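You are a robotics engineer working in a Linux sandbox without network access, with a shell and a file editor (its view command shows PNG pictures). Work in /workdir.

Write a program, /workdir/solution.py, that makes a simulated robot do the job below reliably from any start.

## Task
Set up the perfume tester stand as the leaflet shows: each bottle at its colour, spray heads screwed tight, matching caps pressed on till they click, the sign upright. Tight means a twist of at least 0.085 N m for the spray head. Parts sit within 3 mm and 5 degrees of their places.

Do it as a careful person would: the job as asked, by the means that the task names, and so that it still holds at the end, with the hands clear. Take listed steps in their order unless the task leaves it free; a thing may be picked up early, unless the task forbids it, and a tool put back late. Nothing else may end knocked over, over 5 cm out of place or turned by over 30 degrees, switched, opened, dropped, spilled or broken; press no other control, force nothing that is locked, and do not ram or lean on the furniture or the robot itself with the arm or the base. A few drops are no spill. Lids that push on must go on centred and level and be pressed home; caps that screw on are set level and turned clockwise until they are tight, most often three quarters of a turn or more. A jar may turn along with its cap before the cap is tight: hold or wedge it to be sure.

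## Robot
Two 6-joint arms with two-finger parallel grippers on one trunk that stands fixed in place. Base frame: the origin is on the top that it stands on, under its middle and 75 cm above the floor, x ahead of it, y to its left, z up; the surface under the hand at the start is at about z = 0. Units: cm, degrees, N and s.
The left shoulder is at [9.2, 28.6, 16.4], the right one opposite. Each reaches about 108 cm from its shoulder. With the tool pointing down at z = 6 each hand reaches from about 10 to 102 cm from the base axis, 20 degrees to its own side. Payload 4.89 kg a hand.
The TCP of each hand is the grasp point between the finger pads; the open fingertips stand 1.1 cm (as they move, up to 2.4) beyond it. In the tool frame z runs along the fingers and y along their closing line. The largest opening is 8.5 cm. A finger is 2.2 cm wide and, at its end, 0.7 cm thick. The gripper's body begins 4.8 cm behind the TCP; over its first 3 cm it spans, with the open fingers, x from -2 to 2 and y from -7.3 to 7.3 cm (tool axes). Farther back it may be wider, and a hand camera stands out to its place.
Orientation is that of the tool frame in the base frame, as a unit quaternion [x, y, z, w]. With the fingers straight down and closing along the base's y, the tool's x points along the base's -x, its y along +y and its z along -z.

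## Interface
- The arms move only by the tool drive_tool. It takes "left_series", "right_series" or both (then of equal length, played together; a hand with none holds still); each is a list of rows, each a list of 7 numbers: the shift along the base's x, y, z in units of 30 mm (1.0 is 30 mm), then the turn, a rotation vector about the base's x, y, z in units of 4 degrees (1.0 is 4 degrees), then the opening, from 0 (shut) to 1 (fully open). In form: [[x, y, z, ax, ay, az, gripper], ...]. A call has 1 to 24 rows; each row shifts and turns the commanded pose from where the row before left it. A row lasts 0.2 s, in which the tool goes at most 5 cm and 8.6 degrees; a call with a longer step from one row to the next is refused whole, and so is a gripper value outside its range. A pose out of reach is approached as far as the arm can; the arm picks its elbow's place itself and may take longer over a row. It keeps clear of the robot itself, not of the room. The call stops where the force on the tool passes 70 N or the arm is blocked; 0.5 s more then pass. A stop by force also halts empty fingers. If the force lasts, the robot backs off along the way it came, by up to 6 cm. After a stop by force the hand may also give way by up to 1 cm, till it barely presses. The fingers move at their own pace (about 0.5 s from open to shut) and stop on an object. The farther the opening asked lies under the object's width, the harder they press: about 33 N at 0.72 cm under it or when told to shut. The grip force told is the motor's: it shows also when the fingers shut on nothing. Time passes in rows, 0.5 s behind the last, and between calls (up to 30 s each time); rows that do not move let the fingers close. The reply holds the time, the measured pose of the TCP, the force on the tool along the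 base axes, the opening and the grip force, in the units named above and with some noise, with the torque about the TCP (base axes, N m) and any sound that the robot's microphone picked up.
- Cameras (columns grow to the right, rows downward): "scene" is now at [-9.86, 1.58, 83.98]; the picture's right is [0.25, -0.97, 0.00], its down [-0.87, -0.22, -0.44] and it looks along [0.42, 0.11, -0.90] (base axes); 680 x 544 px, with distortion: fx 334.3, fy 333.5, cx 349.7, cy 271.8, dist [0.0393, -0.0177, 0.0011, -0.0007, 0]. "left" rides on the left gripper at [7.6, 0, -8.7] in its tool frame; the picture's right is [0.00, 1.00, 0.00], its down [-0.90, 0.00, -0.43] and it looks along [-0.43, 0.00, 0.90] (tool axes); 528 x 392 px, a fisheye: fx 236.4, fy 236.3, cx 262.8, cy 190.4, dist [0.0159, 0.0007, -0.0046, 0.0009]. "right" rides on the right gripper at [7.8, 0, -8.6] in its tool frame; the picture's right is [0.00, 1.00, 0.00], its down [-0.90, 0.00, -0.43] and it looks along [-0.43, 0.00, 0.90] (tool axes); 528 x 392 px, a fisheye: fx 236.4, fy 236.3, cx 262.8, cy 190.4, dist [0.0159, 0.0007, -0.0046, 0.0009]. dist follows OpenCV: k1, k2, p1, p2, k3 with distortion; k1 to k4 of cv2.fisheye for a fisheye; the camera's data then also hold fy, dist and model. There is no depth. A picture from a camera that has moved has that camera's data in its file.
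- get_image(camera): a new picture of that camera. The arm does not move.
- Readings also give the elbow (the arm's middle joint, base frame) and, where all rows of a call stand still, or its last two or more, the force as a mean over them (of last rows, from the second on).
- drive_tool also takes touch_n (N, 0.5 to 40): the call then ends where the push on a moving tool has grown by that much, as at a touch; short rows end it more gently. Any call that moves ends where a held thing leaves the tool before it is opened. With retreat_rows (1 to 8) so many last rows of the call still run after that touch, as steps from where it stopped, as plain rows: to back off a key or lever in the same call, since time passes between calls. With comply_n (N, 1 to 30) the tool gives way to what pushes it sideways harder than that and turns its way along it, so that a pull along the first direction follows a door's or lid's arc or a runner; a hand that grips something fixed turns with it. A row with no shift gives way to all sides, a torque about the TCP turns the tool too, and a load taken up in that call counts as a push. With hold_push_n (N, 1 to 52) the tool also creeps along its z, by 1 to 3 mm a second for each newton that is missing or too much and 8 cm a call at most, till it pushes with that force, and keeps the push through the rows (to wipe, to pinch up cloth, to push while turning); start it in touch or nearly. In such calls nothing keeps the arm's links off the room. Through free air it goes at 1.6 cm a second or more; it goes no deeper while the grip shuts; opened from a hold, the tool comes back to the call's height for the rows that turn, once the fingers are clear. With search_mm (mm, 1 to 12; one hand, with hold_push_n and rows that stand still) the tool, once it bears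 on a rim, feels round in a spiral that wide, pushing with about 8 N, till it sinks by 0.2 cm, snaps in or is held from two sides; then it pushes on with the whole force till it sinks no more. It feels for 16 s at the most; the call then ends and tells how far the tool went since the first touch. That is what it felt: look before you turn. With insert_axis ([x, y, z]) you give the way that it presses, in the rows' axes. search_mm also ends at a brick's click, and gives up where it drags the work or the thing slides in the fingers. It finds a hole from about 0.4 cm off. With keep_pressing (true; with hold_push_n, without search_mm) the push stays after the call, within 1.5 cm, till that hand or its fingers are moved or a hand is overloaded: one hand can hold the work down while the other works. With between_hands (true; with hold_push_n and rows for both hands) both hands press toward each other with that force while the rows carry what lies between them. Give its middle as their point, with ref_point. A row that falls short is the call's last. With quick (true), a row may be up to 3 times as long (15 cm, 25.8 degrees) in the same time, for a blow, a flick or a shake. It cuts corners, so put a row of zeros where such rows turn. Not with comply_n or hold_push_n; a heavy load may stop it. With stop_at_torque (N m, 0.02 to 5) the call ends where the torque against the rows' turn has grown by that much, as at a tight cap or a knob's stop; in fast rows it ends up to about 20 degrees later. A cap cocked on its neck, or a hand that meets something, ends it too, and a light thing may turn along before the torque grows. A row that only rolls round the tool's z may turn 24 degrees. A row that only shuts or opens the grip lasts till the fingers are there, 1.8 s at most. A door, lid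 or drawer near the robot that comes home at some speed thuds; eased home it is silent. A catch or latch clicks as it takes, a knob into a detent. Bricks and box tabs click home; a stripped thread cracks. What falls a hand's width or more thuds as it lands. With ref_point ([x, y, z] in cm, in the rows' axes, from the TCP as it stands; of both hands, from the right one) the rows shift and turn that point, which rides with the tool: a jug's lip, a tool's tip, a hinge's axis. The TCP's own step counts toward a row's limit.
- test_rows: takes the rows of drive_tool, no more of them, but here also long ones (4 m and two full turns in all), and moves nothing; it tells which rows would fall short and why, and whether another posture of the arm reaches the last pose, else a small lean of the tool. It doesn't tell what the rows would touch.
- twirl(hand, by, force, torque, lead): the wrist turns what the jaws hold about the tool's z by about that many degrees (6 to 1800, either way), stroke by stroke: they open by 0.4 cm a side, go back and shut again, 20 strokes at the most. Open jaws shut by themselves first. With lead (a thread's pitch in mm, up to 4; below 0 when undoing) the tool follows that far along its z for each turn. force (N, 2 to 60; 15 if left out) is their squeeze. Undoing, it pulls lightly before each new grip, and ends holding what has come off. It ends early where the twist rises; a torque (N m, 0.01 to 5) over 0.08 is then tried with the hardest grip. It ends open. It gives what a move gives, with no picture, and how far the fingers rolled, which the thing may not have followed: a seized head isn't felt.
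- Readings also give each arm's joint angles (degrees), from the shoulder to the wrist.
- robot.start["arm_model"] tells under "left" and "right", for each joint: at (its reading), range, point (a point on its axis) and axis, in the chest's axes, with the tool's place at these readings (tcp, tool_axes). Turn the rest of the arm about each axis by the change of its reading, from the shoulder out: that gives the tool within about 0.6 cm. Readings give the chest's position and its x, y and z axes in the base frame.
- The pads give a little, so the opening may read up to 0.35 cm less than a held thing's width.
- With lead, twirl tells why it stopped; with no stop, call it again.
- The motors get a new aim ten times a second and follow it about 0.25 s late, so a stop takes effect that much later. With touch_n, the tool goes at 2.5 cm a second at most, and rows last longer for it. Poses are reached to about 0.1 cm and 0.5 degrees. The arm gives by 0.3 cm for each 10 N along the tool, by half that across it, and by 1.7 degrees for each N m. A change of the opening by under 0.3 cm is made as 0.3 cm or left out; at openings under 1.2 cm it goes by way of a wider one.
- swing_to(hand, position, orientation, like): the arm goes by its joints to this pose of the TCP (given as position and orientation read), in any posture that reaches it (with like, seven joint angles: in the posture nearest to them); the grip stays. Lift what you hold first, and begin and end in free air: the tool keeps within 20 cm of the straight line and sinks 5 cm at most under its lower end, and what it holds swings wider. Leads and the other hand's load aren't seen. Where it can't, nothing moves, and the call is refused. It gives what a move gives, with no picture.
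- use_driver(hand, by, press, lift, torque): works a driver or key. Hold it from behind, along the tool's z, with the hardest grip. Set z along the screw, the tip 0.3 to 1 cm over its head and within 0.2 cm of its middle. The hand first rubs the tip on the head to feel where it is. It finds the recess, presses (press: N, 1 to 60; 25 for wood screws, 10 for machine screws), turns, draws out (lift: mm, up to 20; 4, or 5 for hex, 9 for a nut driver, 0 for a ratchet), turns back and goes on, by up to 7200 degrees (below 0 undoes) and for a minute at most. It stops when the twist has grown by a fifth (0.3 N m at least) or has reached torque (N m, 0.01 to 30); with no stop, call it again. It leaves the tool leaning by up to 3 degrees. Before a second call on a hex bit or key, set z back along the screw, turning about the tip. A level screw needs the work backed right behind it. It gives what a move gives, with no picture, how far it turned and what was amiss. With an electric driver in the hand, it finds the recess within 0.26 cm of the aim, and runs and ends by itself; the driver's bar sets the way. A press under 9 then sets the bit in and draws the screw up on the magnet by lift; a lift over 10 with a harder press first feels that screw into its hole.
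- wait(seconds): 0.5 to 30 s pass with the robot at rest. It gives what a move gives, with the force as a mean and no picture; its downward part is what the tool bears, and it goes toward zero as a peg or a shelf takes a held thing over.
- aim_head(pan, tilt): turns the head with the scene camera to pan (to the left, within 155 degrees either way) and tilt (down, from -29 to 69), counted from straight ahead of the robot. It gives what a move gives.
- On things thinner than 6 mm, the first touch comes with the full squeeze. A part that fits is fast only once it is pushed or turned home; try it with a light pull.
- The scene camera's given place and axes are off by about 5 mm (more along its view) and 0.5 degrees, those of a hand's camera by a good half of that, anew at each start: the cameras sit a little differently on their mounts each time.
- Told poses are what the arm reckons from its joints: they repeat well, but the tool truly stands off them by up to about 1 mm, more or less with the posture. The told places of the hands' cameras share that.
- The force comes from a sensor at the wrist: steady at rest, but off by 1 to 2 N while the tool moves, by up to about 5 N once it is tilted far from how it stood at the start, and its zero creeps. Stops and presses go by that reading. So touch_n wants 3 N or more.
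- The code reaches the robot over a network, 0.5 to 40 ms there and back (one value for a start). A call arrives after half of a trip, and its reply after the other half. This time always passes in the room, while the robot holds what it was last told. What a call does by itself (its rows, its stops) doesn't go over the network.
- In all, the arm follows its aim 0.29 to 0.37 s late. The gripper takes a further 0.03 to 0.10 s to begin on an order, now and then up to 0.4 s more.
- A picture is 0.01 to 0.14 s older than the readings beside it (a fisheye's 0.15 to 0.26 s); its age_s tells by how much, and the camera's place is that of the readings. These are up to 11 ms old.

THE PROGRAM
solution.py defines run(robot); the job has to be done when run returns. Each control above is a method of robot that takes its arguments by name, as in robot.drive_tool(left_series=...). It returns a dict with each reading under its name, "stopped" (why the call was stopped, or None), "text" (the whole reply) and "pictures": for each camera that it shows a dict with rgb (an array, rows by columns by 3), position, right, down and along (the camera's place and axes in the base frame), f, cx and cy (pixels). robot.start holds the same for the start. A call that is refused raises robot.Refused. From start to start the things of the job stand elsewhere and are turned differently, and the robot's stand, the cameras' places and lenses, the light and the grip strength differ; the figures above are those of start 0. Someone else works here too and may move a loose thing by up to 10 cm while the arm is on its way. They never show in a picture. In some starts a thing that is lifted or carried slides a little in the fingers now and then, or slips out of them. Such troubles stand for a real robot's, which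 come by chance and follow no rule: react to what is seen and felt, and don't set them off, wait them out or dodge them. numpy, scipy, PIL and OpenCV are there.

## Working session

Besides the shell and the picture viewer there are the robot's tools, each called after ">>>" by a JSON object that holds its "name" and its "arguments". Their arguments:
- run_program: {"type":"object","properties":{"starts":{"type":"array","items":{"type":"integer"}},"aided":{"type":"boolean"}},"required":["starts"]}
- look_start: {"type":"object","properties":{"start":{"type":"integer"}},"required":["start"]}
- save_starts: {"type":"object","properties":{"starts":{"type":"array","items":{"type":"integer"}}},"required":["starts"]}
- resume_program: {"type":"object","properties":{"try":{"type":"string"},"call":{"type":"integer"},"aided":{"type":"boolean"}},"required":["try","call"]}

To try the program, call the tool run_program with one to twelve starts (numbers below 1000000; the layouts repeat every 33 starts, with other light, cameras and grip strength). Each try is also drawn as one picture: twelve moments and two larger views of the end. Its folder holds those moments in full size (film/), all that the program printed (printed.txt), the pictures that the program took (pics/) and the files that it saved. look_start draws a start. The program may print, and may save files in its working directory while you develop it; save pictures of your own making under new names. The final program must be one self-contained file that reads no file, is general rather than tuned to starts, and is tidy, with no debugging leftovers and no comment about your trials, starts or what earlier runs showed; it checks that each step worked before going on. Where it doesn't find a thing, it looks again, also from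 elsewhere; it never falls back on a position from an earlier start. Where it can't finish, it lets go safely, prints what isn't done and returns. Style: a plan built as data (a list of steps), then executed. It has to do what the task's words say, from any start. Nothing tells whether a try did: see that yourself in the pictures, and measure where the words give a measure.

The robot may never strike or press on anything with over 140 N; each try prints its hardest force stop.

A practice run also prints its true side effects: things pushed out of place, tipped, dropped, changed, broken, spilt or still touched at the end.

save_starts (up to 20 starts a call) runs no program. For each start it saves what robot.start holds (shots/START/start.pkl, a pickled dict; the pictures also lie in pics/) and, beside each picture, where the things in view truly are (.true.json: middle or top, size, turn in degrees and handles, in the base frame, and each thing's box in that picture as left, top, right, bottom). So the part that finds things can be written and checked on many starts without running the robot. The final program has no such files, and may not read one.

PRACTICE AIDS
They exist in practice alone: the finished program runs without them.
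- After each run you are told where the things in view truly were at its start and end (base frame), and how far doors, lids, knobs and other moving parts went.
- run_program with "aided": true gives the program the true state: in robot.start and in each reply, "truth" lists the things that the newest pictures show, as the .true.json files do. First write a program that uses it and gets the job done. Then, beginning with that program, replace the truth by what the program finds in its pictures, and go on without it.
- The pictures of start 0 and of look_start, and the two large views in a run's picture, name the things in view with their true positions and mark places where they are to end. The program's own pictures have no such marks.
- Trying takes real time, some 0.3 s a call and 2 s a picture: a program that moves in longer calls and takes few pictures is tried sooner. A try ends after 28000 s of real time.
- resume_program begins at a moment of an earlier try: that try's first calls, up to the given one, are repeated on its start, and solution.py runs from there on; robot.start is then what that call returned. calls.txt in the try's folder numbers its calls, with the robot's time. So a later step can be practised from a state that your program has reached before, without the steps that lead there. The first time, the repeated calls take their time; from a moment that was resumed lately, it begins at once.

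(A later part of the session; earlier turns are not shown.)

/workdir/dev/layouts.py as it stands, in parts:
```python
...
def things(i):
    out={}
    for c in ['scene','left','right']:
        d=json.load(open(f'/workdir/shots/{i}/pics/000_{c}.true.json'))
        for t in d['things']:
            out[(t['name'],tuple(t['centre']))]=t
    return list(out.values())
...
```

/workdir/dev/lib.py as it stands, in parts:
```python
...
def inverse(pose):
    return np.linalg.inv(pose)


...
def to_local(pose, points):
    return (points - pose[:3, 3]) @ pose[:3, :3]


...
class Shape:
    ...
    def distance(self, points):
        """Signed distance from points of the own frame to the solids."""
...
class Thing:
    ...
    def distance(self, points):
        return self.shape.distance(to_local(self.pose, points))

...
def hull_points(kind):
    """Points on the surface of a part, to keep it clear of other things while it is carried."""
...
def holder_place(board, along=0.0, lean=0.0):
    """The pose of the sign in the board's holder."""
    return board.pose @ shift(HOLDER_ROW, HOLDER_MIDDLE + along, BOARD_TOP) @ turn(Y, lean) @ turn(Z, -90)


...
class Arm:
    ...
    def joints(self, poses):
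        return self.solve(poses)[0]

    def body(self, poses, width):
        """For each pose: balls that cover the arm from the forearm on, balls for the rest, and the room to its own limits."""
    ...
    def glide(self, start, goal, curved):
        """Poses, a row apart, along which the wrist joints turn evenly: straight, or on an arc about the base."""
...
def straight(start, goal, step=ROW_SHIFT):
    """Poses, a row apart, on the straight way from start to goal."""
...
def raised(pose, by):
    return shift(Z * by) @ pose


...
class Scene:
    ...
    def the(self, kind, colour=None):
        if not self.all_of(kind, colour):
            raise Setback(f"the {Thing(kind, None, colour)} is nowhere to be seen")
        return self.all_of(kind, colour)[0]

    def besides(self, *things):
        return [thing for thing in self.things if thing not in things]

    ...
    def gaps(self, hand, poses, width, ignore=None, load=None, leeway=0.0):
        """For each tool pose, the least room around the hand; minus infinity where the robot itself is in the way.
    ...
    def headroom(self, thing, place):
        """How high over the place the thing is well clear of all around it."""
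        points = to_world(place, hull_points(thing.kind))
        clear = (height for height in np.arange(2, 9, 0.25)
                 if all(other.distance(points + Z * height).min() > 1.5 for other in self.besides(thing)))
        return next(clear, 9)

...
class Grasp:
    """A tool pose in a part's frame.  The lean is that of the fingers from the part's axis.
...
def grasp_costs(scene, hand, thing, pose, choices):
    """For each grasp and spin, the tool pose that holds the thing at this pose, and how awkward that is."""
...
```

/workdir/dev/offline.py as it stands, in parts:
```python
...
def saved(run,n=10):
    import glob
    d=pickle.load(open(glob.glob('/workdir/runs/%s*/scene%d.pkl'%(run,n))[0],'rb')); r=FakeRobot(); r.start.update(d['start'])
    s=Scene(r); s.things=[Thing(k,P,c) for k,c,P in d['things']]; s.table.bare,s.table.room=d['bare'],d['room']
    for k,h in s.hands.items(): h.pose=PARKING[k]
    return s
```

```bash
cd /workdir; cat src/p5* src/p6*; cat dev/hooks.py
```

```text
# ---------------------------------------------------------------------------------- arm model

FULL_OPENING = 8.5
SELF_GAP = 3.0
ROW_SHIFT, ROW_TURN = 4.0, 7.5


def fingertip(width):
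    """How far beyond the TCP the fingertips stand at this opening; they travel on an arc."""
    return np.sqrt(5.75 ** 2 - (width / 2 - 0.57) ** 2) - 3.3


def between(a, b, count):
    return [np.add(a, np.subtract(b, a) * step) for step in np.linspace(0, 1, count)]


@lru_cache
def gripper_balls(width):
    """Rows of (x, y, z, radius) in the tool frame that cover the gripper and its camera."""
    half, tip = width / 2, fingertip(width)
    swing = np.arctan2(tip + 3.3, half - 0.57) - np.radians(49.9)
    crank = (3.06 + 3.15 * np.cos(swing) + 0.4 * np.sin(swing), -8.35 + 3.15 * np.sin(swing) - 0.4 * np.cos(swing))
    finger = [(x, half + y, tip - z, 0) for x, y, z in product((-1.1, -0.37, 0.37, 1.1), (0, 0.75), (0, 0.7, 1.6, 2.6, 3.7))]
    finger += [(x, half + 1.0, tip - z, 0.36) for x, z in product((-0.4, 0.4), (0.9, 1.8, 2.7, 3.6))]
    for x in (-0.8, 0.8):
        finger += between((x, half + 0.75, tip - 4.35, 0.6), (x, half + 1.7, tip - 4.5, 0.6), 2)
        finger += between((x, half + 2.5, tip - 4.8, 0.7), (x, *crank, 0.8), 5)
        finger += between((1.85 * x, 1.32, -7.6, 0.55), (1.85 * x, 0.75 * half + 0.9, tip - 5.9, 0.55), 4)
    finger += [(0, 2.7, -8.2, 1.6), (0, 1.0, -6.3, 1.6), (-4.8, 1.0, -9.0, 1.1), (-4.8, 1.0, -11.0, 1.1),
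               (7.3, 0.7, -9.7, 1.3), (8.4, 0.7, -9.0, 1.2), (8.8, 0.7, -10.2, 1.3), (5.2, 0.4, -11.4, 0.8)]
    body = [(2.9 * np.cos(a), 2.9 * np.sin(a), -11.0, 1.0) for a in np.arange(12) * np.pi / 6]
    body += [(0, 0, -z, 3.95) for z in (13.5, 16, 18.5, 21)]
    return np.vstack([finger, np.multiply(finger, (1, -1, 1, 1)), body])


def placed(poses, balls):
    """The balls, given in the tool frame, at each of the poses."""
    return np.concatenate([to_world(poses, balls[:, :3]), np.broadcast_to(balls[:, 3:], (len(poses), len(balls), 1))], axis=2)


def balls_along(a, b, radius, count):
    """Balls along the line from a to b, for many such lines at once."""
    centres = a[:, None] + (b - a)[:, None] * np.linspace(0, 1, count)[:, None]
    return np.concatenate([centres, np.full((len(a), count, 1), radius)], axis=2)


def gap_to_rod(balls, a, b, radius):
    """The smallest gap between each set of balls and its rod from a to b."""
    offsets, rod = balls[..., :3] - a[:, None], b - a
    along = np.clip(offsets @ (rod / (rod ** 2).sum(1, keepdims=True))[..., None], 0, 1)
    offsets -= along * rod[:, None]
    return (np.sqrt(np.einsum("...i,...i", offsets, offsets)) - balls[..., 3]).min(1) - radius


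class Arm:
    """Closed-form kinematics of one arm, elbow up, for many tool poses at once."""

    def __init__(self, name, start):
        model = start["arm_model"][name]
        base, shoulder, _, elbow, wrist, fork, flange = np.array(model["point"])
        across, roll = np.array(model["axis"])[[1, 5]]
        self.side = 1 if name == "left" else -1
        self.base = base + start["chest position"]
        self.limits = np.delete(np.array(model["range"]), 2, axis=0)
        self.upper, self.fore = (np.linalg.norm(np.cross(link, across)) for link in (elbow - shoulder, wrist - elbow))
        self.offset, self.link = abs((fork - base) @ across), abs((flange - fork) @ roll)
        self.tool = np.linalg.norm(np.cross(model["tcp"] - fork, roll))

    def solve(self, poses):
        """Joint angles (NaN out of reach), and the directions and points that lay the arm out."""
        tool_x, tool_z = poses[:, :3, 0], poses[:, :3, 2]
        wrist = poses[:, :3, 3] - self.tool * tool_z - self.base
        with np.errstate(invalid="ignore"):
            bearing = np.arctan2(wrist[:, 1], wrist[:, 0]) + self.side * np.arcsin(self.offset / np.hypot(*wrist[:, :2].T))
            ahead = np.outer(np.cos(bearing), X) + np.outer(np.sin(bearing), Y)
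            across = np.cross(Z, ahead)
            link = unit(np.cross(tool_z, across))
            fork = wrist - self.link * link
            out, up = (fork * ahead).sum(1), fork[:, 2]
            bend = np.arccos((out ** 2 + up ** 2 - self.upper ** 2 - self.fore ** 2) / (2 * self.upper * self.fore))
        lean = np.arctan2(out, up) - np.arctan2(self.fore * np.sin(bend), self.upper + self.fore * np.cos(bend))
        joints = np.degrees(np.stack([
            -self.side * bearing, lean, bend, lean + bend + np.arctan2(link[:, 2], (link * ahead).sum(1)),
            np.pi / 2 + self.side * np.arcsin(np.clip((tool_z * across).sum(1), -1, 1)),
            self.side * np.arctan2((np.cross(link, tool_x) * tool_z).sum(1), -(link * tool_x).sum(1))], axis=1))
        elbow = self.upper * (ahead * np.sin(lean)[:, None] + np.outer(np.cos(lean), Z))
        return joints, -self.side * across, self.base + elbow, self.base + fork, self.base + wrist

    def joints(self, poses):
        return self.solve(poses)[0]

    def body(self, poses, width):
        """For each pose: balls that cover the arm from the forearm on, balls for the rest, and the room to its own limits."""
        joints, inward, elbow, fork, wrist = self.solve(poses)
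        base, backward = np.broadcast_to(self.base, elbow.shape), unit(fork - wrist)
        gripper, bulk = (placed(poses, balls) for balls in (gripper_balls(round(width, 1)), gripper_balls(FULL_OPENING)))
        knuckle, shoulder = fork - self.offset * inward, base + 13.8 * inward
        wrists = np.concatenate([balls_along(knuckle - inward, fork, 4.5, 5), balls_along(fork + 2 * backward, wrist, 4.5, 5),
                                 balls_along(wrist, wrist - 2 * poses[:, :3, 2], 4.5, 2)], axis=1)
        rods = [(base - 14 * Z, base + 2 * Z, 6.8, 4), (base + 4 * inward, base + 15.8 * inward, 6.2, 4),
                (shoulder, elbow + 13.8 * inward, 5.3, 10), (elbow + 2 * inward, elbow + 14 * inward, 6.0, 4),
                (elbow, knuckle, 4.3, 10)]
        gaps = [gap_to_rod(np.concatenate([bulk, wrists], axis=1), *rod[:3]) for rod in rods[:3]]
        gaps.append(gap_to_rod(bulk, *rods[4][:3]) + 0.3)
        links = np.concatenate([balls_along(*rod) for rod in rods], axis=1)
        angles = np.column_stack([joints - self.limits[:, 0] - 4, self.limits[:, 1] - 3 - joints, joints[:, 2] - 12,
                                  68 - np.abs(joints[:, 4] - 90)])
        spare = np.minimum(angles.min(1) / 2, np.min(gaps, axis=0) - SELF_GAP)
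        return np.concatenate([gripper, wrists, links[:, -7:]], axis=1), links[:, :-7], spare

    def glide(self, start, goal, curved):
        """Poses, a row apart, along which the wrist joints turn evenly: straight, or on an arc about the base."""
        ends = []
        for pose in (start, goal):
            offset, bearing = pose[:3, 3] - self.base, -self.side * self.joints(pose[None])[0, 0]
            wrist = Rotation.from_matrix((turn(Z, -bearing) @ pose @ turn(Y, 180))[:3, :3]).as_euler("YXZ", degrees=True)
            ends.append([*offset, heading(offset), np.hypot(*offset[:2]), bearing - heading(offset), *wrist])

        def poses_along(count):
            x, y, z, angle, radius, lead, *wrist = np.linspace(*ends, count + 1).T
            if curved:
                x, y = radius * np.cos(np.radians(angle)), radius * np.sin(np.radians(angle))
            poses = np.tile(np.eye(4), (count + 1, 1, 1))
            poses[:, :3, :3] = (Rotation.from_euler("Z", heading((x, y)) + lead, degrees=True)
                                * Rotation.from_euler("YXZ", np.column_stack(wrist), degrees=True)).as_matrix()
            poses[:, :3, 3] = self.base + np.column_stack([x, y, z])
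            return poses @ turn(Y, 180)

        probe = poses_along(24)
        return poses_along(int(np.ceil(24 * row_lengths(probe[:-1], probe[1:]).max() + 1e-6)))[1:]


def row_lengths(a, b, step=ROW_SHIFT):
    """How many rows it takes from pose a to pose b."""
    return np.maximum(np.linalg.norm(b[..., :3, 3] - a[..., :3, 3], axis=-1) / step,
                      np.linalg.norm(turn_between(a, b), axis=-1) / ROW_TURN)


def straight(start, goal, step=ROW_SHIFT):
    """Poses, a row apart, on the straight way from start to goal."""
    count = int(np.ceil(row_lengths(start, goal, step) + 1e-6))
    shares = np.arange(1, count + 1)[:, None] / count
    poses = np.tile(start, (count, 1, 1))
    poses[:, :3, :3] = Rotation.from_rotvec(shares * turn_between(start, goal), degrees=True).as_matrix() @ start[:3, :3]
    poses[:, :3, 3] += shares * (goal[:3, 3] - start[:3, 3])
    return poses


# ---------------------------------------------------------------------------------- hands

ROWS_PER_CALL = 22
GIVE = 0.045  # cm that the arm yields for each newton


def raised(pose, by):
    return shift(Z * by) @ pose


class Hand:
    """One arm with its gripper and camera: its last readings, and what it holds.

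    The grip is the tool's pose in the frame of the load.
    """

    def __init__(self, robot, name):
        self.robot, self.name, self.arm = robot, name, Arm(name, robot.start)
        self.mount, self.calibrated, self.touched = np.zeros(6), False, None
        self.opening, self.load, self.grip, self.held_width = FULL_OPENING, None, None, 0.0
        self.read(robot.start)
        self.eye = to_local(self.pose, np.array(robot.start["pictures"][name]["position"]))

    def read(self, reply):
        self.reply, self.width = reply, reply[f"{self.name}_width"]
        self.pose = shift(reply[f"{self.name}_position"])
        self.pose[:3, :3] = Rotation.from_quat(reply[f"{self.name}_orientation"]).as_matrix()
        if self.touched and any(sound in str(reply.get("heard")) for sound in ("click", "snap")):
            self.touched.clicked = True
        if self.load is None:
            return
        load, load.pose = self.load, self.pose @ inverse(self.grip)
        if self.width < 0.2:
            load.held, self.load = False, None
            raise Setback(f"the {load} slipped out of the fingers")
        if abs(self.width - self.held_width) > 0.3:
            self.held_width = self.width
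            raise Setback(f"the {load} shifted in the fingers")

    def call(self, control, **arguments):
        """Runs one of the robot's controls; gives the reason why it stopped early, if it did."""
        try:
            self.read(getattr(self.robot, control)(**arguments))
        except self.robot.Refused as refusal:
            raise Setback(f"the robot refused a move: {refusal}") from refusal
        return self.reply["stopped"]

    def send(self, poses, **options):
        """Drives through the poses, a row each, from where the tool is."""
        before = np.concatenate([self.pose[None], poses[:-1]])
        rows = np.column_stack([(poses - before)[:, :3, 3] / 3, turn_between(before, poses) / 4,
                                np.full(len(poses), self.opening / FULL_OPENING)])
        return self.call("drive_tool", **{f"{self.name}_series": rows.tolist()}, **options)

    def stay(self, rows=2, **options):
        return self.send(np.repeat(self.pose[None], rows, axis=0), **options)

    def follow(self, poses, **options):
        """Drives along the poses and comes to rest; gives the reason why it stopped early, if it did."""
        for first in range(0, len(poses), ROWS_PER_CALL):
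            part = poses[first:first + ROWS_PER_CALL]
            stopped = self.send(np.concatenate([straight(self.pose, part[0]), part[1:], part[-1:]]), **options)
            if stopped:
                return stopped
            if row_lengths(self.pose, part[-1]) > 0.5:
                return "it fell short"
        return None

    def move(self, poses, **options):
        """Like follow, where any stop is a setback."""
        stopped = self.follow(poses, **options)
        if stopped:
            raise Setback(f"the {self.name} hand was stopped: {stopped}")

    def move_to(self, pose, step=ROW_SHIFT, **options):
        self.move(straight(self.pose, pose, step), **options)

    def feel_to(self, pose, force=4, step=0.3):
        """Goes slowly to the pose or till it touches something; gives how far short it ended."""
        self.follow(straight(self.pose, pose, step), touch_n=force)
        return np.linalg.norm(pose[:3, 3] - self.pose[:3, 3])

    def push(self, force, rows=6, **options):
        """Pushes straight down, then eases off; gives the height that the tool got to."""
        self.stay(rows, hold_push_n=force, insert_axis=[0, 0, -1], **options)
        reached = self.pose
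        self.send(raised(reached, GIVE * max(self.reply[f"{self.name}_force"][2], 0))[None])
        return reached[2, 3]

    def set_fingers(self, opening):
        self.opening = min(opening, FULL_OPENING)
        self.stay(1)

    def take(self, thing, grip, width):
        """Shuts the fingers on the thing and checks that they stop at its width."""
        opening = self.opening
        self.set_fingers(0)
        if abs(self.width - width) > 0.3:
            self.stay(3)
        if abs(self.width - width) > 0.3:
            found = self.width
            self.set_fingers(opening)
            raise Setback(f"the fingers shut to {found:.1f} cm on the {thing}")
        self.load, self.touched, self.grip, self.held_width = thing, thing, grip, self.width
        thing.pose, thing.held = self.pose @ inverse(grip), True

    def let_go(self, opening):
        self.load.held, self.load = False, None
        self.set_fingers(opening)

    def look(self, close=True):
        return View(self.robot.get_image(camera=self.name)["pictures"][self.name], self, close)

    def check_grip(self, view, others):
        """Measures how the load really sits in the fingers: much as it did, or slid down."""
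        load, options = self.load, []
        spread, sags = (EDGE_ON, [0]) if load.kind == "sign" else (IN_GRIP, (0, 0.3, 0.6, 0.9, 1.2))
        for sag in sags:
            rating, pose = rated_fit([view], load.at(raised(load.pose, -sag)), others, spread, (5, 3, 2), self.pose)
            options.append((rating - 0.03 * (sag > 0), pose))
        rating, pose = max(options, key=lambda option: option[0])
        if rating < 0.24:
            raise Setback(f"the {load} doesn't sit in the fingers as it should")
        load.pose, self.grip = pose, inverse(pose) @ self.pose



# ======== dev hooks (not part of the final program)
import pickle as _pk, time as _tm
_LOG=[]
def _fmt(t): return '%s(%.2f,%.2f,%.2f|%.0f)'%(t,*t.centre,tilt(t.pose))
def dump_scene(scene,name='scene.pkl',start=None):
    _pk.dump(dict(things=[(t.kind,t.colour,t.pose) for t in scene.things],bare=scene.table.bare,room=scene.table.room,mounts={k:h.mount for k,h in scene.hands.items()},
        poses={k:h.pose for k,h in scene.hands.items()},start={k:v for k,v in start.items() if k!='pictures'},eyes={k:start['pictures'][k]['position'] for k in scene.hands}),open(name,'wb'))
_look=Hand.look
def _logged_look(self,close=True):
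    r=self.robot.get_image(camera=self.name); pic=r['pictures'][self.name]
    _LOG.append((getattr(self,'tag',''),self.name,self.pose.copy(),self.width,pic,r.get('truth'),self.mount.copy(),
        [(t.kind,t.colour,t.pose.copy()) for t in _SCENE[0].things] if _SCENE else [],None if self.load is None else (self.load.kind,self.load.colour,self.load.pose.copy())))
    v=View(pic,self,close); v.number=len(_LOG)-1; v.truth=r.get('truth'); return v
Hand.look=_logged_look
_SCENE=[]
_init=Scene.__init__
def _scene_init(self,robot): _init(self,robot); _SCENE[:]=[self]
Scene.__init__=_scene_init
def save_log(robot): _pk.dump(({k:v for k,v in robot.start.items() if k!='pictures'},_LOG),open('log.pkl','wb'))
_call=Hand.call
_SKIP=('left_','right_','time','chest','head pan','left joints','right joints')
def _logged_call(self,control,**kw):
    try: return _call(self,control,**kw)
    finally:
        r=self.reply; ex=[l.replace('the force on the tool changed by as much as','touch').replace('stopped in ','').replace(' hand)',')').replace('tool went since the first touch','went')[:60] for l in r['text'].split('\n') if not l.startswith(_SKIP) and l.strip()]+([r['heard']] if 'heard' in r else [])
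        if ex or 'hold_push_n' in kw: print('   .',r['time'],control if control!='drive_tool' else {k:v for k,v in kw.items() if 'series' not in k and k!='insert_axis'},'z%.2f'%self.pose[2,3],'F',r[self.name+'_force'],*ex)
Hand.call=_logged_call
_confirm=Scene.confirm
def _logged_confirm(self,view,thing,*a,**k):
    P=thing.pose; c=thing.centre
    try: _confirm(self,view,thing,*a,**k)
    finally: print('   v%d'%view.number,thing,'d',(thing.centre-c).round(2),'%.1f'%np.linalg.norm(turn_between(P,thing.pose)),'s%.2f'%support([view],thing,self.besides(thing)),_terr(view,thing))
def _terr(view,thing):
    T=[np.array(t['centre']) for t in view.truth or [] if ('head' in t['name'] and thing.kind=='head') or (thing.kind in('stand','sign','board') and t['name'].endswith(thing.kind)) or (thing.colour and t['name'].startswith(thing.colour) and t['name'].endswith('cap')==(thing.kind=='cap'))]
    return 'err %s'%(thing.centre-min(T,key=lambda c:np.linalg.norm(c-thing.centre))).round(2) if T else ''
Scene.confirm=_logged_confirm
_cg=Hand.check_grip
def _logged_cg(self,view,others):
    P=self.load.pose; c=self.load.centre
    try: _cg(self,view,others)
    finally: print('   v%d'%view.number,'grip',self.load,'d',((self.load.centre-c)@self.pose[:3,:3]).round(2),(turn_between(P,self.load.pose)@self.pose[:3,:3]).round(1),'s%.2f'%support([view],self.load,others),_terr(view,self.load))
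Hand.check_grip=_logged_cg
def _wrap(cls,name,show):
    f=getattr(cls,name)
    def g(self,*a,**k):
        s=show(self,*a)
        if s: print(s)
        return f(self,*a,**k)
    setattr(cls,name,g)
_T0=_tm.time()
def _now(): return 't%.0f/w%.0f'%(max(h.reply['time'] for h in _SCENE[0].hands.values()),_tm.time()-_T0)
for _n in ('seat','tighten','press','straighten','check'): _wrap(Job,_n,lambda s,st:'## %s %s'%(st,_now()))
_wrap(Hand,'take',lambda s,t,g,w:'  take %s %s lean %.0f/%.0f w%.1f o%.1f g%s'%(s.name,_fmt(t),180-tilt(s.pose),180-tilt(g),w,s.opening,g[:3,3].round(1)))
_wrap(Job,'make_room',lambda s,t:'  make room for %s'%_fmt(t))
_wrap(Hand,'let_go',lambda s,o:'  let go %s'%_fmt(s.load))
_sv=Scene.survey
def _logged_sv(self,hand):
    _sv(self,hand); print('## surveyed',_now(),'v',len(_LOG),'missing',self.missing(),'sign',len(self.all_of('sign')),'seated',len(self.seated))
    dump_scene(self,'scene%d.pkl'%len(_LOG),hand.robot.start)
Scene.survey=_logged_sv
_rf=rated_fit
def rated_fit(views,guess,others,spread,*a):
    r=_rf(views,guess,others,spread,*a)
    if spread is IN_SLOT: print('   v%d lean %.1f s%.2f'%(views[0].number,tilt(r[1]),r[0]),_terr(views[0],guess))
    return r
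_run=run
def run(robot):
    np.set_printoptions(suppress=True,linewidth=200)
    import sys,io
    out=sys.stdout; buf=open('trace.txt','w',buffering=1); sys.stdout=buf
    try: _run(robot)
    except BaseException:
        import traceback; traceback.print_exc(file=buf)
    finally:
        print('END',_now()); sys.stdout=out; buf.close(); save_log(robot)
        print(''.join(l for l in open('trace.txt') if not l.startswith(('  ','##')))[-1200:])
```

```bash
cd /workdir; cat dev/offline.py; cat dev/rv.py | head -50; tail -45 runs/022_start108/trace.txt
```

```text
import sys,time,pickle; sys.path.insert(0,'/workdir/dev')
from data import *; from lib import *; import layouts, lib
np.set_printoptions(linewidth=200,suppress=True,precision=2)
class FakeRobot:
    def __init__(s): s.start=pickle.load(open('/workdir/shots/0/start.pkl','rb'))
def base_scene():
    s=Scene(FakeRobot())
    for k,h in s.hands.items(): h.pose=PARKING[k]
    return s
def table_from(i):
    import os
    f='/workdir/dev/table%d.pkl'%i
    if not os.path.exists(f):
        from t_parts import setup
        T,V,known=setup(RUNS[i]); t=TableMap(); t.add(V[:-3],known); pickle.dump((t.bare,t.room),open(f,'wb'))
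    t=TableMap(); t.bare,t.room=pickle.load(open(f,'rb')); return t
def layout(i,flip=0):
    s=base_scene(); s.table=table_from(5)
    for t in layouts.things(i):
        k,c=kind_of(t['name'])
        if k in (None,'leaflet'): continue
        P=true_pose(t); th=Thing(k,P,c)
        if k=='sign': th.pose=holder_place(Thing('board',shift(30.5,24,0)),0,-4)
        if k in('head','cap','bottle') and t['tilt']>45 and flip: th=about_centre(th,turn(Z,180))
        if not any(o.kind==k and np.linalg.norm(o.centre-th.centre)<0.5 for o in s.things): s.things.append(th)
    if not s.all_of('board'): s.things.append(Thing('board',shift(30.5,24,0)))
    return s
if __name__=='__main__':
    import cv2; from mont import *
    ims=[]
    for i in (0,4,5,9):
        t=table_from(i); im=np.dstack([t.bare*120,(t.room>0)*120+t.bare*100,np.clip(-t.room*15,0,255)]).astype(np.uint8)[::-1,::-1]; ims.append(im)
    mont(ims,2,4)
def saved(run,n=10):
    import glob
    d=pickle.load(open(glob.glob('/workdir/runs/%s*/scene%d.pkl'%(run,n))[0],'rb')); r=FakeRobot(); r.start.update(d['start'])
    s=Scene(r); s.things=[Thing(k,P,c) for k,c,P in d['things']]; s.table.bare,s.table.room=d['bare'],d['room']
    for k,h in s.hands.items(): h.pose=PARKING[k]
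    return s
import sys,glob; sys.path.insert(0,'/workdir/dev')
from data import *; from mont import *; from lib import *
np.set_printoptions(linewidth=200,suppress=True,precision=2)
_C={}
def log(run):
    if run not in _C: _C[run]=load(glob.glob('/workdir/runs/%s*'%run)[0])[1]
    return _C[run]
def get(run,n):
    l=log(run)[n]; h=FakeHand(); h.pose,h.width,h.mount=l[2],l[3],l[6]
    v=View(l[4],h,True); v.truth=l[5]; things=[Thing(k,P,c) for k,c,P in l[7]]
    held=None if l[8] is None else [t for t in things if np.allclose(t.pose,l[8][2])][0]
    if held: held.held=True
    return v,things,held
def crop(v,show,others,centre,half=65,s=3,mask=True):
    im=draw(v,show,s,others)
    if mask:
        cs,_=cv2.findContours(cv2.resize(v.clear.astype(np.uint8),None,fx=s,fy=s,interpolation=0),cv2.RETR_LIST,cv2.CHAIN_APPROX_NONE); cv2.drawContours(im,cs,-1,(0,160,0),1)
    x,y=(v.project(centre[None])[0]*s).astype(int); im=cv2.copyMakeBorder(im,half*s,half*s,half*s,half*s,cv2.BORDER_CONSTANT)
    return im[y:y+2*half*s,x:x+2*half*s]
def nearest(things,kind,p): return min((t for t in things if t.kind==kind),key=lambda t:np.linalg.norm(t.centre-p))
if __name__=='__main__':
    ims=[]
    for a in sys.argv[2:]:
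        n,_,k=a.partition(':'); v,T,held=get(sys.argv[1],int(n)); t=held if not k else nearest(T,k,to_world(v.hand.pose,Z*8))
        ims.append(crop(v,[t],T,to_world(t.pose,Z*5) if t.kind=='head' else t.centre))
    mont(ims,3,1)
  take left spray head(35.01,7.71,1.18|90) lean 0/90 w3.0 o4.4 g[-1.4  1.9  6.1]
   v22 grip spray head d [-0.07  0.04 -0.13] [ 0.  -0.  -0.2] s0.37 err [ 0.05 -0.16  0.05]
   . 307.9 {'touch_n': 4} z3.08 F [0.3, 0.2, -0.1] row 6 (left): touch was asked; the commanded pose now lies o
  let go spray head(15.99,-0.00,1.29|90)
   v23 spray head d [-0.01  0.04  0.  ] 2.1 s0.68 err [ 0.09 -0.06 -0.02]
  take left spray head(15.99,0.04,1.18|90) lean 30/60 w2.4 o3.2 g[1.7 0.  6.3]
   v24 grip spray head d [-0.04 -0.03 -0.06] [-0.   0.2 -0.1] s0.46 err [0.03 0.11 0.15]
   v24 stand d [0.04 0.09 0.  ] 0.1 s0.83 err [0.07 0.03 0.  ]
   . 352.6 {'touch_n': 5} z9.88 F [0.4, 1.1, -0.7] row 3 (left): touch was asked; the commanded pose now lies o
  let go spray head(31.23,-11.28,7.37|0)
## tighten the yellow spray head t356/w595
   v25 stand d [ 0.  -0.1  0. ] 0.0 s0.88 err [ 0.07 -0.07  0.  ]
  take left spray head(31.28,-11.39,7.20|0) lean 0/0 w2.4 o3.6 g[-0.   0.   7.3]
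  let go spray head(31.26,-11.38,7.21|0)
   . 385.1 twirl z10.57 F [-0.4, 0.1, -0.1] fingers rolled: 360.0 strokes: 3
   . 421.6 twirl z10.29 F [-0.2, -0.2, -0.5] fingers rolled: 318.0 strokes: 5 stopped: the twist at the wrist rose to the torque asked for
## seat the blue spray head t424/w701
  make room for spray head(37.96,35.80,1.98|90)
   v29 sign d [-0.16  0.28 -0.  ] 0.6 s0.77 err [-0.    0.14 -0.07]
  take right sign(40.50,31.14,8.23|4) lean 4/0 w0.5 o1.9 g[ 0.   0.  14.4]
   . 466.0 {'touch_n': 4} z14.31 F [0.7, -0.2, 0.5] row 9 (right): touch was asked; the commanded pose now lies 
   v30 spray head d [ 0.   -0.03  0.  ] 0.4 s0.65 err [ 0.16 -0.13 -0.02]
  take left spray head(37.96,35.77,1.98|90) lean 7/90 w3.0 o5.3 g[0.  2.6 6.1]
   v31 grip spray head d [ 0.04 -0.03  0.11] [ 0.  -0.  -0.2] s0.39 err [ 0.    0.07 -0.01]
   . 501.3 {'touch_n': 4} z3.86 F [-0.3, 0.6, 0.2] row 6 (left): touch was asked; the commanded pose now lies o
  let go spray head(16.03,-0.04,1.14|90)
   v32 spray head d [ 0.02  0.09 -0.  ] 0.4 s0.62 err [ 0.1  -0.12 -0.02]
  take left spray head(38.60,25.28,1.98|90) lean 0/90 w3.0 o4.5 g[0.  2.6 6.1]
   v33 grip spray head d [-0.05  0.04  0.21] [-0.  -0.   0.1] s0.44 err [-0.06 -0.21 -0.11]
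  let go spray head(27.05,0.92,1.09|90)
seat the blue spray head: the right hand has no clear way
## surveyed t562/w999 v 41 missing [] sign 1 seated 6
seat the blue spray head: the right hand has no clear way
## surveyed t582/w1046 v 48 missing [] sign 1 seated 6
seat the blue spray head: the right hand has no clear way
## surveyed t603/w1099 v 55 missing [] sign 1 seated 6
seat the blue spray head: the right hand has no clear way
## surveyed t623/w1148 v 62 missing [] sign 1 seated 6
seat the blue spray head: the right hand has no clear way
## surveyed t644/w1196 v 69 missing [] sign 1 seated 6
seat the blue spray head: the right hand has no clear way
   . 647.8 {'touch_n': 4} z14.29 F [0.3, 0.0, -0.3] row 2 (right): touch was asked; the commanded pose now lies 
  let go sign(43.01,-24.02,7.39|0)
Not done: seat the blue spray head, tighten the blue spray head, seat the green spray head, tighten the green spray head, seat the pink cap, press the pink cap, seat the yellow cap, press the yellow cap, seat the blue cap, press the blue cap, seat the green cap, press the green cap, seat the sign, straighten the sign, check
END t660/w1250
```

```bash
cd /workdir/dev; export OMP_NUM_THREADS=1; cat > t_sign.py <<'EOF'
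from offline import *
import glob
def held_scene(run,n):
    s=saved(run,n); d=pickle.load(open(glob.glob('/workdir/runs/%s*/scene%d.pkl'%(run,n))[0],'rb'))
    h=s.hands['right']; h.pose=d['poses']['right']; h.width=0.5
    sign=s.the('sign'); sign.held=True; h.load=sign; h.grip=inverse(sign.pose)@h.pose; h.held_width=0.45
    return s
if __name__=='__main__':
    s=held_scene(sys.argv[1],int(sys.argv[2])); h=s.hands['right']; sign=h.load
    print(h.pose,h.grip)
    for t in s.things: print(t,t.centre)
    place=holder_place(s.the('board'))
    tools,costs=grasp_costs(s,h,sign,place,[Grasp(h.grip,h.held_width,0)]); print(costs, s.headroom(sign,place))
    goal=raised(tools[0,0],s.headroom(sign,place)); print(goal)
    load=to_local(h.grip,hull_points('sign'))
    for hh in np.arange(20,54,3):
        first,last=(raised(p,max(hh-p[2,3],0)) for p in (h.pose,goal))
        print(hh,s.gaps(h,np.array([first,last]),0.5,load=load),[s.gaps(h,h.arm.glide(first,last,c),0.5,load=load).min().round(2) for c in (0,1)],s.gaps(h,straight(last,goal,1.5),0.5,load=load).min())
EOF
python t_sign.py 022_start108 41
```

```text
[[ -0.    -1.     0.    43.  ]
 [ -1.     0.     0.   -24.04]
 [ -0.     0.    -1.    14.31]
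 [  0.     0.     0.     1.  ]] [[ 1.  -0.  -0.   0. ]
 [-0.  -1.   0.   0. ]
 [-0.  -0.  -1.  14.4]
 [ 0.   0.   0.   1. ]]
stand [ 28.56 -13.48   1.8 ]
board [30.59 23.88  2.9 ]
pink bottle [37.39 -9.52  5.  ]
yellow bottle [ 31.27 -11.39   5.  ]
blue bottle [ 25.15 -13.27   5.  ]
green bottle [ 19.03 -15.15   5.  ]
pink cap [21.68 25.98  2.72]
yellow cap [18.95 11.58  2.73]
blue cap [21.4  34.7   2.76]
green cap [21.38 20.3   2.73]
spray head [ 31.27 -11.39   6.6 ]
spray head [16.2  -0.07  1.19]
spray head [37.39 -9.52  6.6 ]
sign [ 43.   -24.04   7.41]
spray head [27.14  1.02  1.21]
[[inf]] 3.5
[[-0.   -1.    0.   41.1 ]
 [-1.    0.    0.   30.88]
 [-0.   -0.   -1.   18.7 ]
 [ 0.    0.    0.    1.  ]]
20 [2.98 0.58] [np.float64(-1.78), np.float64(-6.36)] 0.42038941516368533
23 [3.93 0.94] [np.float64(0.16), np.float64(-inf)] 0.42038941516368533
26 [4.88 3.11] [np.float64(2.26), np.float64(-inf)] 0.42038941516368533
29 [5.83 5.54] [np.float64(4.58), np.float64(-inf)] 0.42038941516368533
32 [6.78 7.58] [np.float64(6.61), np.float64(-4.12)] 0.42038941516368533
35 [7.72 -inf] [np.float64(-inf), np.float64(-inf)] -inf
38 [8.63 -inf] [np.float64(-inf), np.float64(-inf)] -inf
41 [9.55 -inf] [np.float64(-inf), np.float64(-inf)] -inf
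44 [10.46  -inf] [np.float64(-inf), np.float64(-inf)] -inf
47 [11.37  -inf] [np.float64(-inf), np.float64(-inf)] -inf
50 [12.29  -inf] [np.float64(-inf), np.float64(-inf)] -inf
53 [13.2 -inf] [np.float64(-inf), np.float64(-inf)] -inf
```

```bash
cd /workdir/dev; export OMP_NUM_THREADS=1; cat >> t_sign.py <<'EOF'
    for rise in (0,0.7,2,4,7,11,15): print(rise,s.gaps(h,raised(tools[0,0],rise)[None],1.1,sign), h.arm.body(raised(tools[0,0],rise)[None],1.1)[2], h.arm.joints(raised(tools[0,0],rise)[None]))
EOF
python t_sign.py 022_start108 41 | tail -7; grep -n -B3 -A3 "no clear way" ../runs/022_start110/trace.txt | head -30;  grep -n -B8 -A12 "no clear way" ../runs/022_start131/trace.txt | head -40
```

```text
0 [-0.19] [6.07] [[ 54.74  46.9   51.96  98.85  90.   -35.23]]
0.7 [-0.11] [6.07] [[ 54.74  46.72  51.24  97.96  90.   -35.23]]
2 [0.04] [6.07] [[ 54.74  46.44  49.83  96.27  90.   -35.23]]
4 [0.27] [6.07] [[ 54.74  46.13  47.45  93.58  90.   -35.23]]
7 [0.62] [6.07] [[ 54.74  45.99  43.32  89.3   90.   -35.23]]
11 [2.84] [6.07] [[ 54.74  46.55  36.45  83.    90.   -35.23]]
15 [5.83] [6.07] [[ 54.74  48.47  27.02  75.49  90.   -35.23]]
80-   v73 grip spray head d [-0.04  0.02 -0.1 ] [ 0.  -0.  -0.1] s0.53 err [ 0.01 -0.05  0.17]
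81-   . 738.0 {'touch_n': 4} z3.89 F [-0.1, 0.2, 0.8] row 5 (left): touch was asked; the commanded pose now lies o
82-  let go spray head(24.96,-0.01,1.37|90)
83:seat the blue spray head: the right hand has no clear way
84-## surveyed t763/w1217 v 81 missing [] sign 1 seated 6
85:seat the blue spray head: the right hand has no clear way
86-## surveyed t784/w1249 v 88 missing [] sign 1 seated 6
87:seat the blue spray head: the right hand has no clear way
88-## surveyed t804/w1280 v 95 missing [] sign 1 seated 6
89:seat the blue spray head: the right hand has no clear way
90-## surveyed t824/w1312 v 102 missing [] sign 1 seated 6
91:seat the blue spray head: the right hand has no clear way
92-   . 828.7 {'touch_n': 4} z14.96 F [0.3, -0.6, 0.1] row 3 (right): touch was asked; the commanded pose now lies 
93-  let go sign(43.05,-25.12,8.06|0)
94-Not done: seat the blue spray head, tighten the blue spray head, seat the green spray head, tighten the green spray head, seat the pink cap, press the pink cap, seat the yellow cap, press the yellow cap, seat the blue cap, press the blue cap, seat the green cap, press the green cap, seat the sign, straighten the sign, check
96-   v58 sign d [-0.09  0.07  0.  ] 0.2 s0.79 err [ 0.05  0.05 -0.1 ]
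97-  take right sign(40.25,31.05,8.20|6) lean 6/0 w0.5 o1.9 g[ 0.   0.  14.4]
98-   . 782.8 {'touch_n': 4} z14.29 F [0.3, 0.3, 1.0] row 9 (right): touch was asked; the commanded pose now lies 
99-   v59 spray head d [-0.04  0.12  0.  ] 0.2 s0.76 err [ 0.08 -0.02 -0.05]
100-  take left spray head(37.68,21.18,1.95|90) lean 7/90 w3.0 o4.7 g[0.  2.6 6.1]
101-   v60 grip spray head d [-0.08  0.02 -0.15] [-0.  -0.   0.1] s0.57 err [ 0.05 -0.08  0.16]
102-   . 816.7 {'touch_n': 4} z3.77 F [-0.2, -0.2, 0.8] row 7 (left): touch was asked; the commanded pose now lies o
103-  let go spray head(15.99,-21.98,1.30|90)
104:seat the green spray head: the right hand has no clear way
105-   . 835.0 {} z30.43 F [0.6, 0.0, -0.6] left hand out of reach, approached as far as the arm can: ro
106-## surveyed t842/w1228 v 68 missing [] sign 1 seated 7
107-   v68 grip sign d [-0.  0.  0.] [0.  0.  0.1] s0.64 err [-0.02  0.03 -0.14]
108-   v68 board d [-0.05  0.04  0.  ] 0.0 s0.83 err [ 0.03 -0.07  0.  ]
109-   . 856.6 {'touch_n': 4} z16.89 F [0.2, 0.7, 0.5] row 9 (right): touch was asked; the commanded pose now lies 
110-   . 858.5 {'hold_push_n': 12} z16.89 F [-0.3, -0.3, 12.0]
111-  let go sign(40.90,30.92,8.28|0)
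112-## seat the green spray head t872/w1274
113-   v69 spray head d [-0.03  0.2   0.  ] 0.2 s0.67 err [ 0.08  0.03 -0.05]
114-  take right spray head(15.88,-21.77,1.15|90) lean 30/60 w2.4 o3.2 g[-1.7  0.   6.3]
115-   v70 grip spray head d [-0.01  0.01 -0.04] [ 0.   0.1 -0.1] s0.75 err [0.03 0.09 0.03]
116-   v70 stand d [-0.15  0.06  0.  ] 0.2 s0.78 err [-0.09 -0.03 -0.  ]
```

```bash
cd /workdir/dev; export OMP_NUM_THREADS=1; cat >> t_sign.py <<'EOF'
    near=h.arm.body(tools[0],1.1)[0]; near[..., 3] += 0.03 * np.maximum(np.linalg.norm(near[..., :3] - tools[0][:, None, :3, 3], axis=2) - 3, 0); near=near[0]
    g=s.table.distance(near[:,:3])-near[:,3]; k=np.argsort(g)[:3]; print('table',near[k],g[k])
    for t in s.besides(sign):
        g=t.distance(near[:,:3])-near[:,3]
        if g.min()<2: print(t,g.min())
    print(s.table.room[44:64:1,70:104:2].round(0))
EOF
python t_sign.py 022_start108 41 | tail -24; python t_sign.py 022_start110 81 | tail -58 | head -38; python - <<'EOF'
import layouts
for i in (9,11,32): print([(t['name'],t['centre'],t.get('size'),t.get('turn')) for t in layouts.things(i) if 'leaf' in t['name']])
EOF
```

```text
15 [5.83] [6.07] [[ 54.74  48.47  27.02  75.49  90.   -35.23]]
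table [[46.82 31.67 21.82  0.97]
 [46.82 30.07 21.82  0.97]
 [46.15 31.67 20.75  0.91]] [-0.19 -0.18  1.12]
[[  8.   8.   8.   8.   8.   8.   8.   8.   8.   8.   8.   8.   8.   8.   8.   8.   8.]
 [  7.   7.   7.   7.   7.   7.   7.   7.   7.   7.   7.   7.   7.   7.   7.   7.   7.]
 [  6.   6.   6.   6.   6.   6.   6.   6.   6.   6.   6.   6.   6.   6.   6.   6.   6.]
 [  5.   5.   5.   5.   5.   5.   5.   5.   5.   5.   5.   5.   5.   5.   5.   5.   5.]
 [  4.   4.   4.   4.   4.   4.   4.   4.   4.   4.   4.   4.   4.   4.   4.   4.   4.]
 [  3.   3.   3.   3.   3.   3.   3.   3.   3.   3.   3.   3.   3.   3.   3.   3.   3.]
 [  2.   2.   2.   2.   2.   2.   2.   2.   2.   2.   2.   2.   2.   2.   2.   2.   2.]
 [  1.   1.   1.   1.   1.   1.   1.   1.   1.   1.   1.   1.   1.   1.   1.   1.   1.]
 [ -1.  -1.  -1.  -1.  -1.  -1.  -1.  -1.  -1.  -1.  -1.  -1.  -1.  -1.  -1.  -1.  -1.]
 [ -2.  -2.  -2.  -2.  -2.  -2.  -2.  -2.  -2.  -2.  -2.  -2.  -2.  -2.  -2.  -2.  -1.]
 [ -3.  -3.  -3.  -3.  -3.  -3.  -3.  -3.  -3.  -3.  -3.  -3.  -3.  -3.  -3.  -3.  -2.]
 [ -4.  -4.  -4.  -4.  -4.  -4.  -4.  -4.  -4.  -4.  -4.  -4.  -4.  -4.  -4.  -4.  -3.]
 [ -5.  -5.  -5.  -5.  -5.  -5.  -5.  -5.  -5.  -5.  -5.  -5.  -5.  -5.  -5.  -5.  -4.]
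 [ -6.  -6.  -6.  -6.  -6.  -6.  -6.  -6.  -6.  -6.  -6.  -6.  -6.  -6.  -6.  -6.  -4.]
 [ -7.  -7.  -7.  -7.  -7.  -7.  -7.  -7.  -7.  -7.  -7.  -7.  -7.  -7.  -7.  -6.  -5.]
 [ -8.  -8.  -8.  -8.  -8.  -8.  -8.  -8.  -8.  -8.  -8.  -8.  -8.  -8.  -8.  -7.  -6.]
 [ -9.  -9.  -9.  -9.  -9.  -9.  -9.  -9.  -9.  -9.  -9.  -9.  -9.  -9.  -9.  -8.  -6.]
 [-10. -10. -10. -10. -10. -10. -10. -10. -10. -10. -10. -10. -10. -10. -10.  -8.  -7.]
 [-11. -11. -11. -11. -11. -11. -11. -11. -11. -11. -11. -11. -11. -11. -11.  -9.  -8.]
 [-12. -12. -12. -12. -12. -12. -12. -12. -12. -12. -12. -12. -12. -12. -11. -10.  -8.]]
blue bottle [ 33.12 -14.94   5.  ]
green bottle [ 39.5  -14.44   5.  ]
pink cap [21.34 27.5   2.74]
yellow cap [21.32 13.09  2.74]
blue cap [21.36 34.7   2.75]
green cap [21.33 20.3   2.74]
spray head [ 26.74 -15.45   6.6 ]
spray head [ 20.36 -15.95   6.6 ]
spray head [15.94 -0.05  1.18]
sign [ 43.06 -25.12   8.06]
spray head [25.   -0.39  1.19]
[[0.01]] 3.5
[[-0.   -1.    0.   41.05]
 [-1.    0.    0.   30.89]
 [-0.    0.   -1.   18.7 ]
 [ 0.    0.    0.    1.  ]]
20 [5.56 1.94] [np.float64(-1.14), np.float64(-7.49)] 1.7000000000000006
23 [6.47 2.31] [np.float64(-0.21), np.float64(-inf)] 1.7000000000000006
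26 [6.57 3.51] [np.float64(0.85), np.float64(-inf)] 1.7000000000000006
29 [6.57 5.62] [np.float64(1.2), np.float64(-inf)] 1.7000000000000006
32 [6.57 8.06] [np.float64(1.56), np.float64(-7.49)] 1.7000000000000006
35 [6.57 -inf] [np.float64(-inf), np.float64(-inf)] -inf
38 [6.57 -inf] [np.float64(-inf), np.float64(-inf)] -inf
41 [6.57 -inf] [np.float64(-inf), np.float64(-inf)] -inf
44 [6.57 -inf] [np.float64(-inf), np.float64(-inf)] -inf
47 [6.57 -inf] [np.float64(-inf), np.float64(-inf)] -inf
50 [7.64 -inf] [np.float64(-inf), np.float64(-inf)] -inf
53 [10.63  -inf] [np.float64(-inf), np.float64(-inf)] -inf
0 [1.08] [6.07] [[ 54.78  46.89  51.97  98.86  90.   -35.21]]
0.7 [1.16] [6.07] [[ 54.78  46.72  51.25  97.97  90.   -35.21]]
2 [1.31] [6.07] [[ 54.78  46.44  49.84  96.28  90.   -35.21]]
4 [1.55] [6.07] [[ 54.78  46.13  47.46  93.59  90.   -35.21]]
7 [1.9] [6.07] [[ 54.78  45.98  43.33  89.31  90.   -35.21]]
11 [3.84] [6.07] [[ 54.78  46.55  36.46  83.01  90.   -35.21]]
15 [6.84] [6.07] [[ 54.78  48.46  27.04  75.5   90.   -35.21]]
table [[46.77 31.69 21.82  0.97]
 [46.77 30.09 21.82  0.97]
 [46.1  31.69 20.75  0.91]] [1.08 1.08 3.02]
[('tester stand leaflet', [55.2, 20.7, 13.3], [42.0, 19.3, 26.5], None)]
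[]
[('tester stand leaflet', [55.3, 14.7, 13.3], [42.0, 19.3, 26.5], None)]
```

```bash
cd /workdir/dev; python - <<'EOF'
import layouts
names=set()
for i in range(33):
    T=layouts.things(i)
    names|={t['name'] for t in T}
    print(i,[(t['centre'],t.get('size'),{k:v for k,v in t.items() if k in('yaw','turn','tilt')}) for t in T if 'leaf' in t['name']],end=' ')
print(names)
EOF
ls ../runs/022_start108 ../runs/022_start108/film
```

```text
0 [] 1 [] 2 [] 3 [([56.0, 15.0, 13.3], [42.0, 19.3, 26.5], {'yaw': -90.0, 'tilt': 0})] 4 [([55.3, 14.8, 13.3], [42.0, 19.3, 26.5], {'yaw': -92.0, 'tilt': 0})] 5 [] 6 [([55.3, 17.6, 13.3], [42.0, 19.3, 26.5], {'yaw': -91.0, 'tilt': 0})] 7 [] 8 [] 9 [([55.2, 20.7, 13.3], [42.0, 19.3, 26.5], {'yaw': -90.0, 'tilt': 0})] 10 [([55.1, 16.6, 13.3], [42.0, 19.3, 26.5], {'yaw': -92.0, 'tilt': 0})] 11 [] 12 [([54.7, 15.5, 13.3], [42.0, 19.3, 26.5], {'yaw': -91.0, 'tilt': 0})] 13 [([56.0, 15.8, 13.3], [42.0, 19.3, 26.5], {'yaw': -89.0, 'tilt': 0})] 14 [] 15 [] 16 [([56.0, 15.0, 13.3], [42.0, 19.3, 26.5], {'yaw': -90.0, 'tilt': 0})] 17 [([56.0, 15.0, 13.3], [42.0, 19.3, 26.5], {'yaw': -90.0, 'tilt': 0})] 18 [] 19 [([56.0, 16.5, 13.3], [42.0, 19.3, 26.5], {'yaw': -90.0, 'tilt': 0})] 20 [] 21 [([56.2, 17.8, 13.3], [42.0, 19.3, 26.5], {'yaw': -91.0, 'tilt': 0})] 22 [([55.2, 17.2, 13.3], [42.0, 19.3, 26.5], {'yaw': -90.0, 'tilt': 0})] 23 [([55.8, 16.1, 13.3], [42.0, 19.3, 26.5], {'yaw': -88.0, 'tilt': 0})] 24 [] 25 [([54.5, 16.6, 13.3], [42.0, 19.3, 26.5], {'yaw': -91.0, 'tilt': 0})] 26 [([54.7, 17.2, 13.3], [42.0, 19.3, 26.5], {'yaw': -89.0, 'tilt': 0})] 27 [] 28 [([55.6, 14.9, 13.3], [42.0, 19.3, 26.5], {'yaw': -88.0, 'tilt': 0})] 29 [([54.7, 16.0, 13.3], [42.0, 19.3, 26.5], {'yaw': -91.0, 'tilt': 0})] 30 [([55.3, 18.5, 13.3], [42.0, 19.3, 26.5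], {'yaw': -93.0, 'tilt': 0})] 31 [([55.6, 23.6, 13.3], [42.0, 19.3, 26.5], {'yaw': -92.0, 'tilt': 0})] 32 [([55.3, 14.7, 13.3], [42.0, 19.3, 26.5], {'yaw': -87.0, 'tilt': 0})] {'green mint tester', 'scent sign', 'green tester cap', 'spray head', 'tester parts board', 'pink rose tester', 'pink tester cap', 'blue tester cap', 'perfume spray bottle', 'perfume bottle trigger', 'tester stand', 'blue ocean tester', 'yellow tester cap', 'yellow lemon tester', 'tester stand leaflet'}
../runs/022_start108:
calls.txt
film
film.png
log.pkl
pics
printed.txt
scene10.pkl
scene41.pkl
scene48.pkl
scene55.pkl
scene62.pkl
scene69.pkl
solution.py
trace.txt

../runs/022_start108/film:
00_0s.png
01_26s.png
02_48s.png
03_95s.png
04_127s.png
05_152s.png
06_193s.png
07_276s.png
08_345s.png
09_444s.png
10_541s.png
11_660s.png
```

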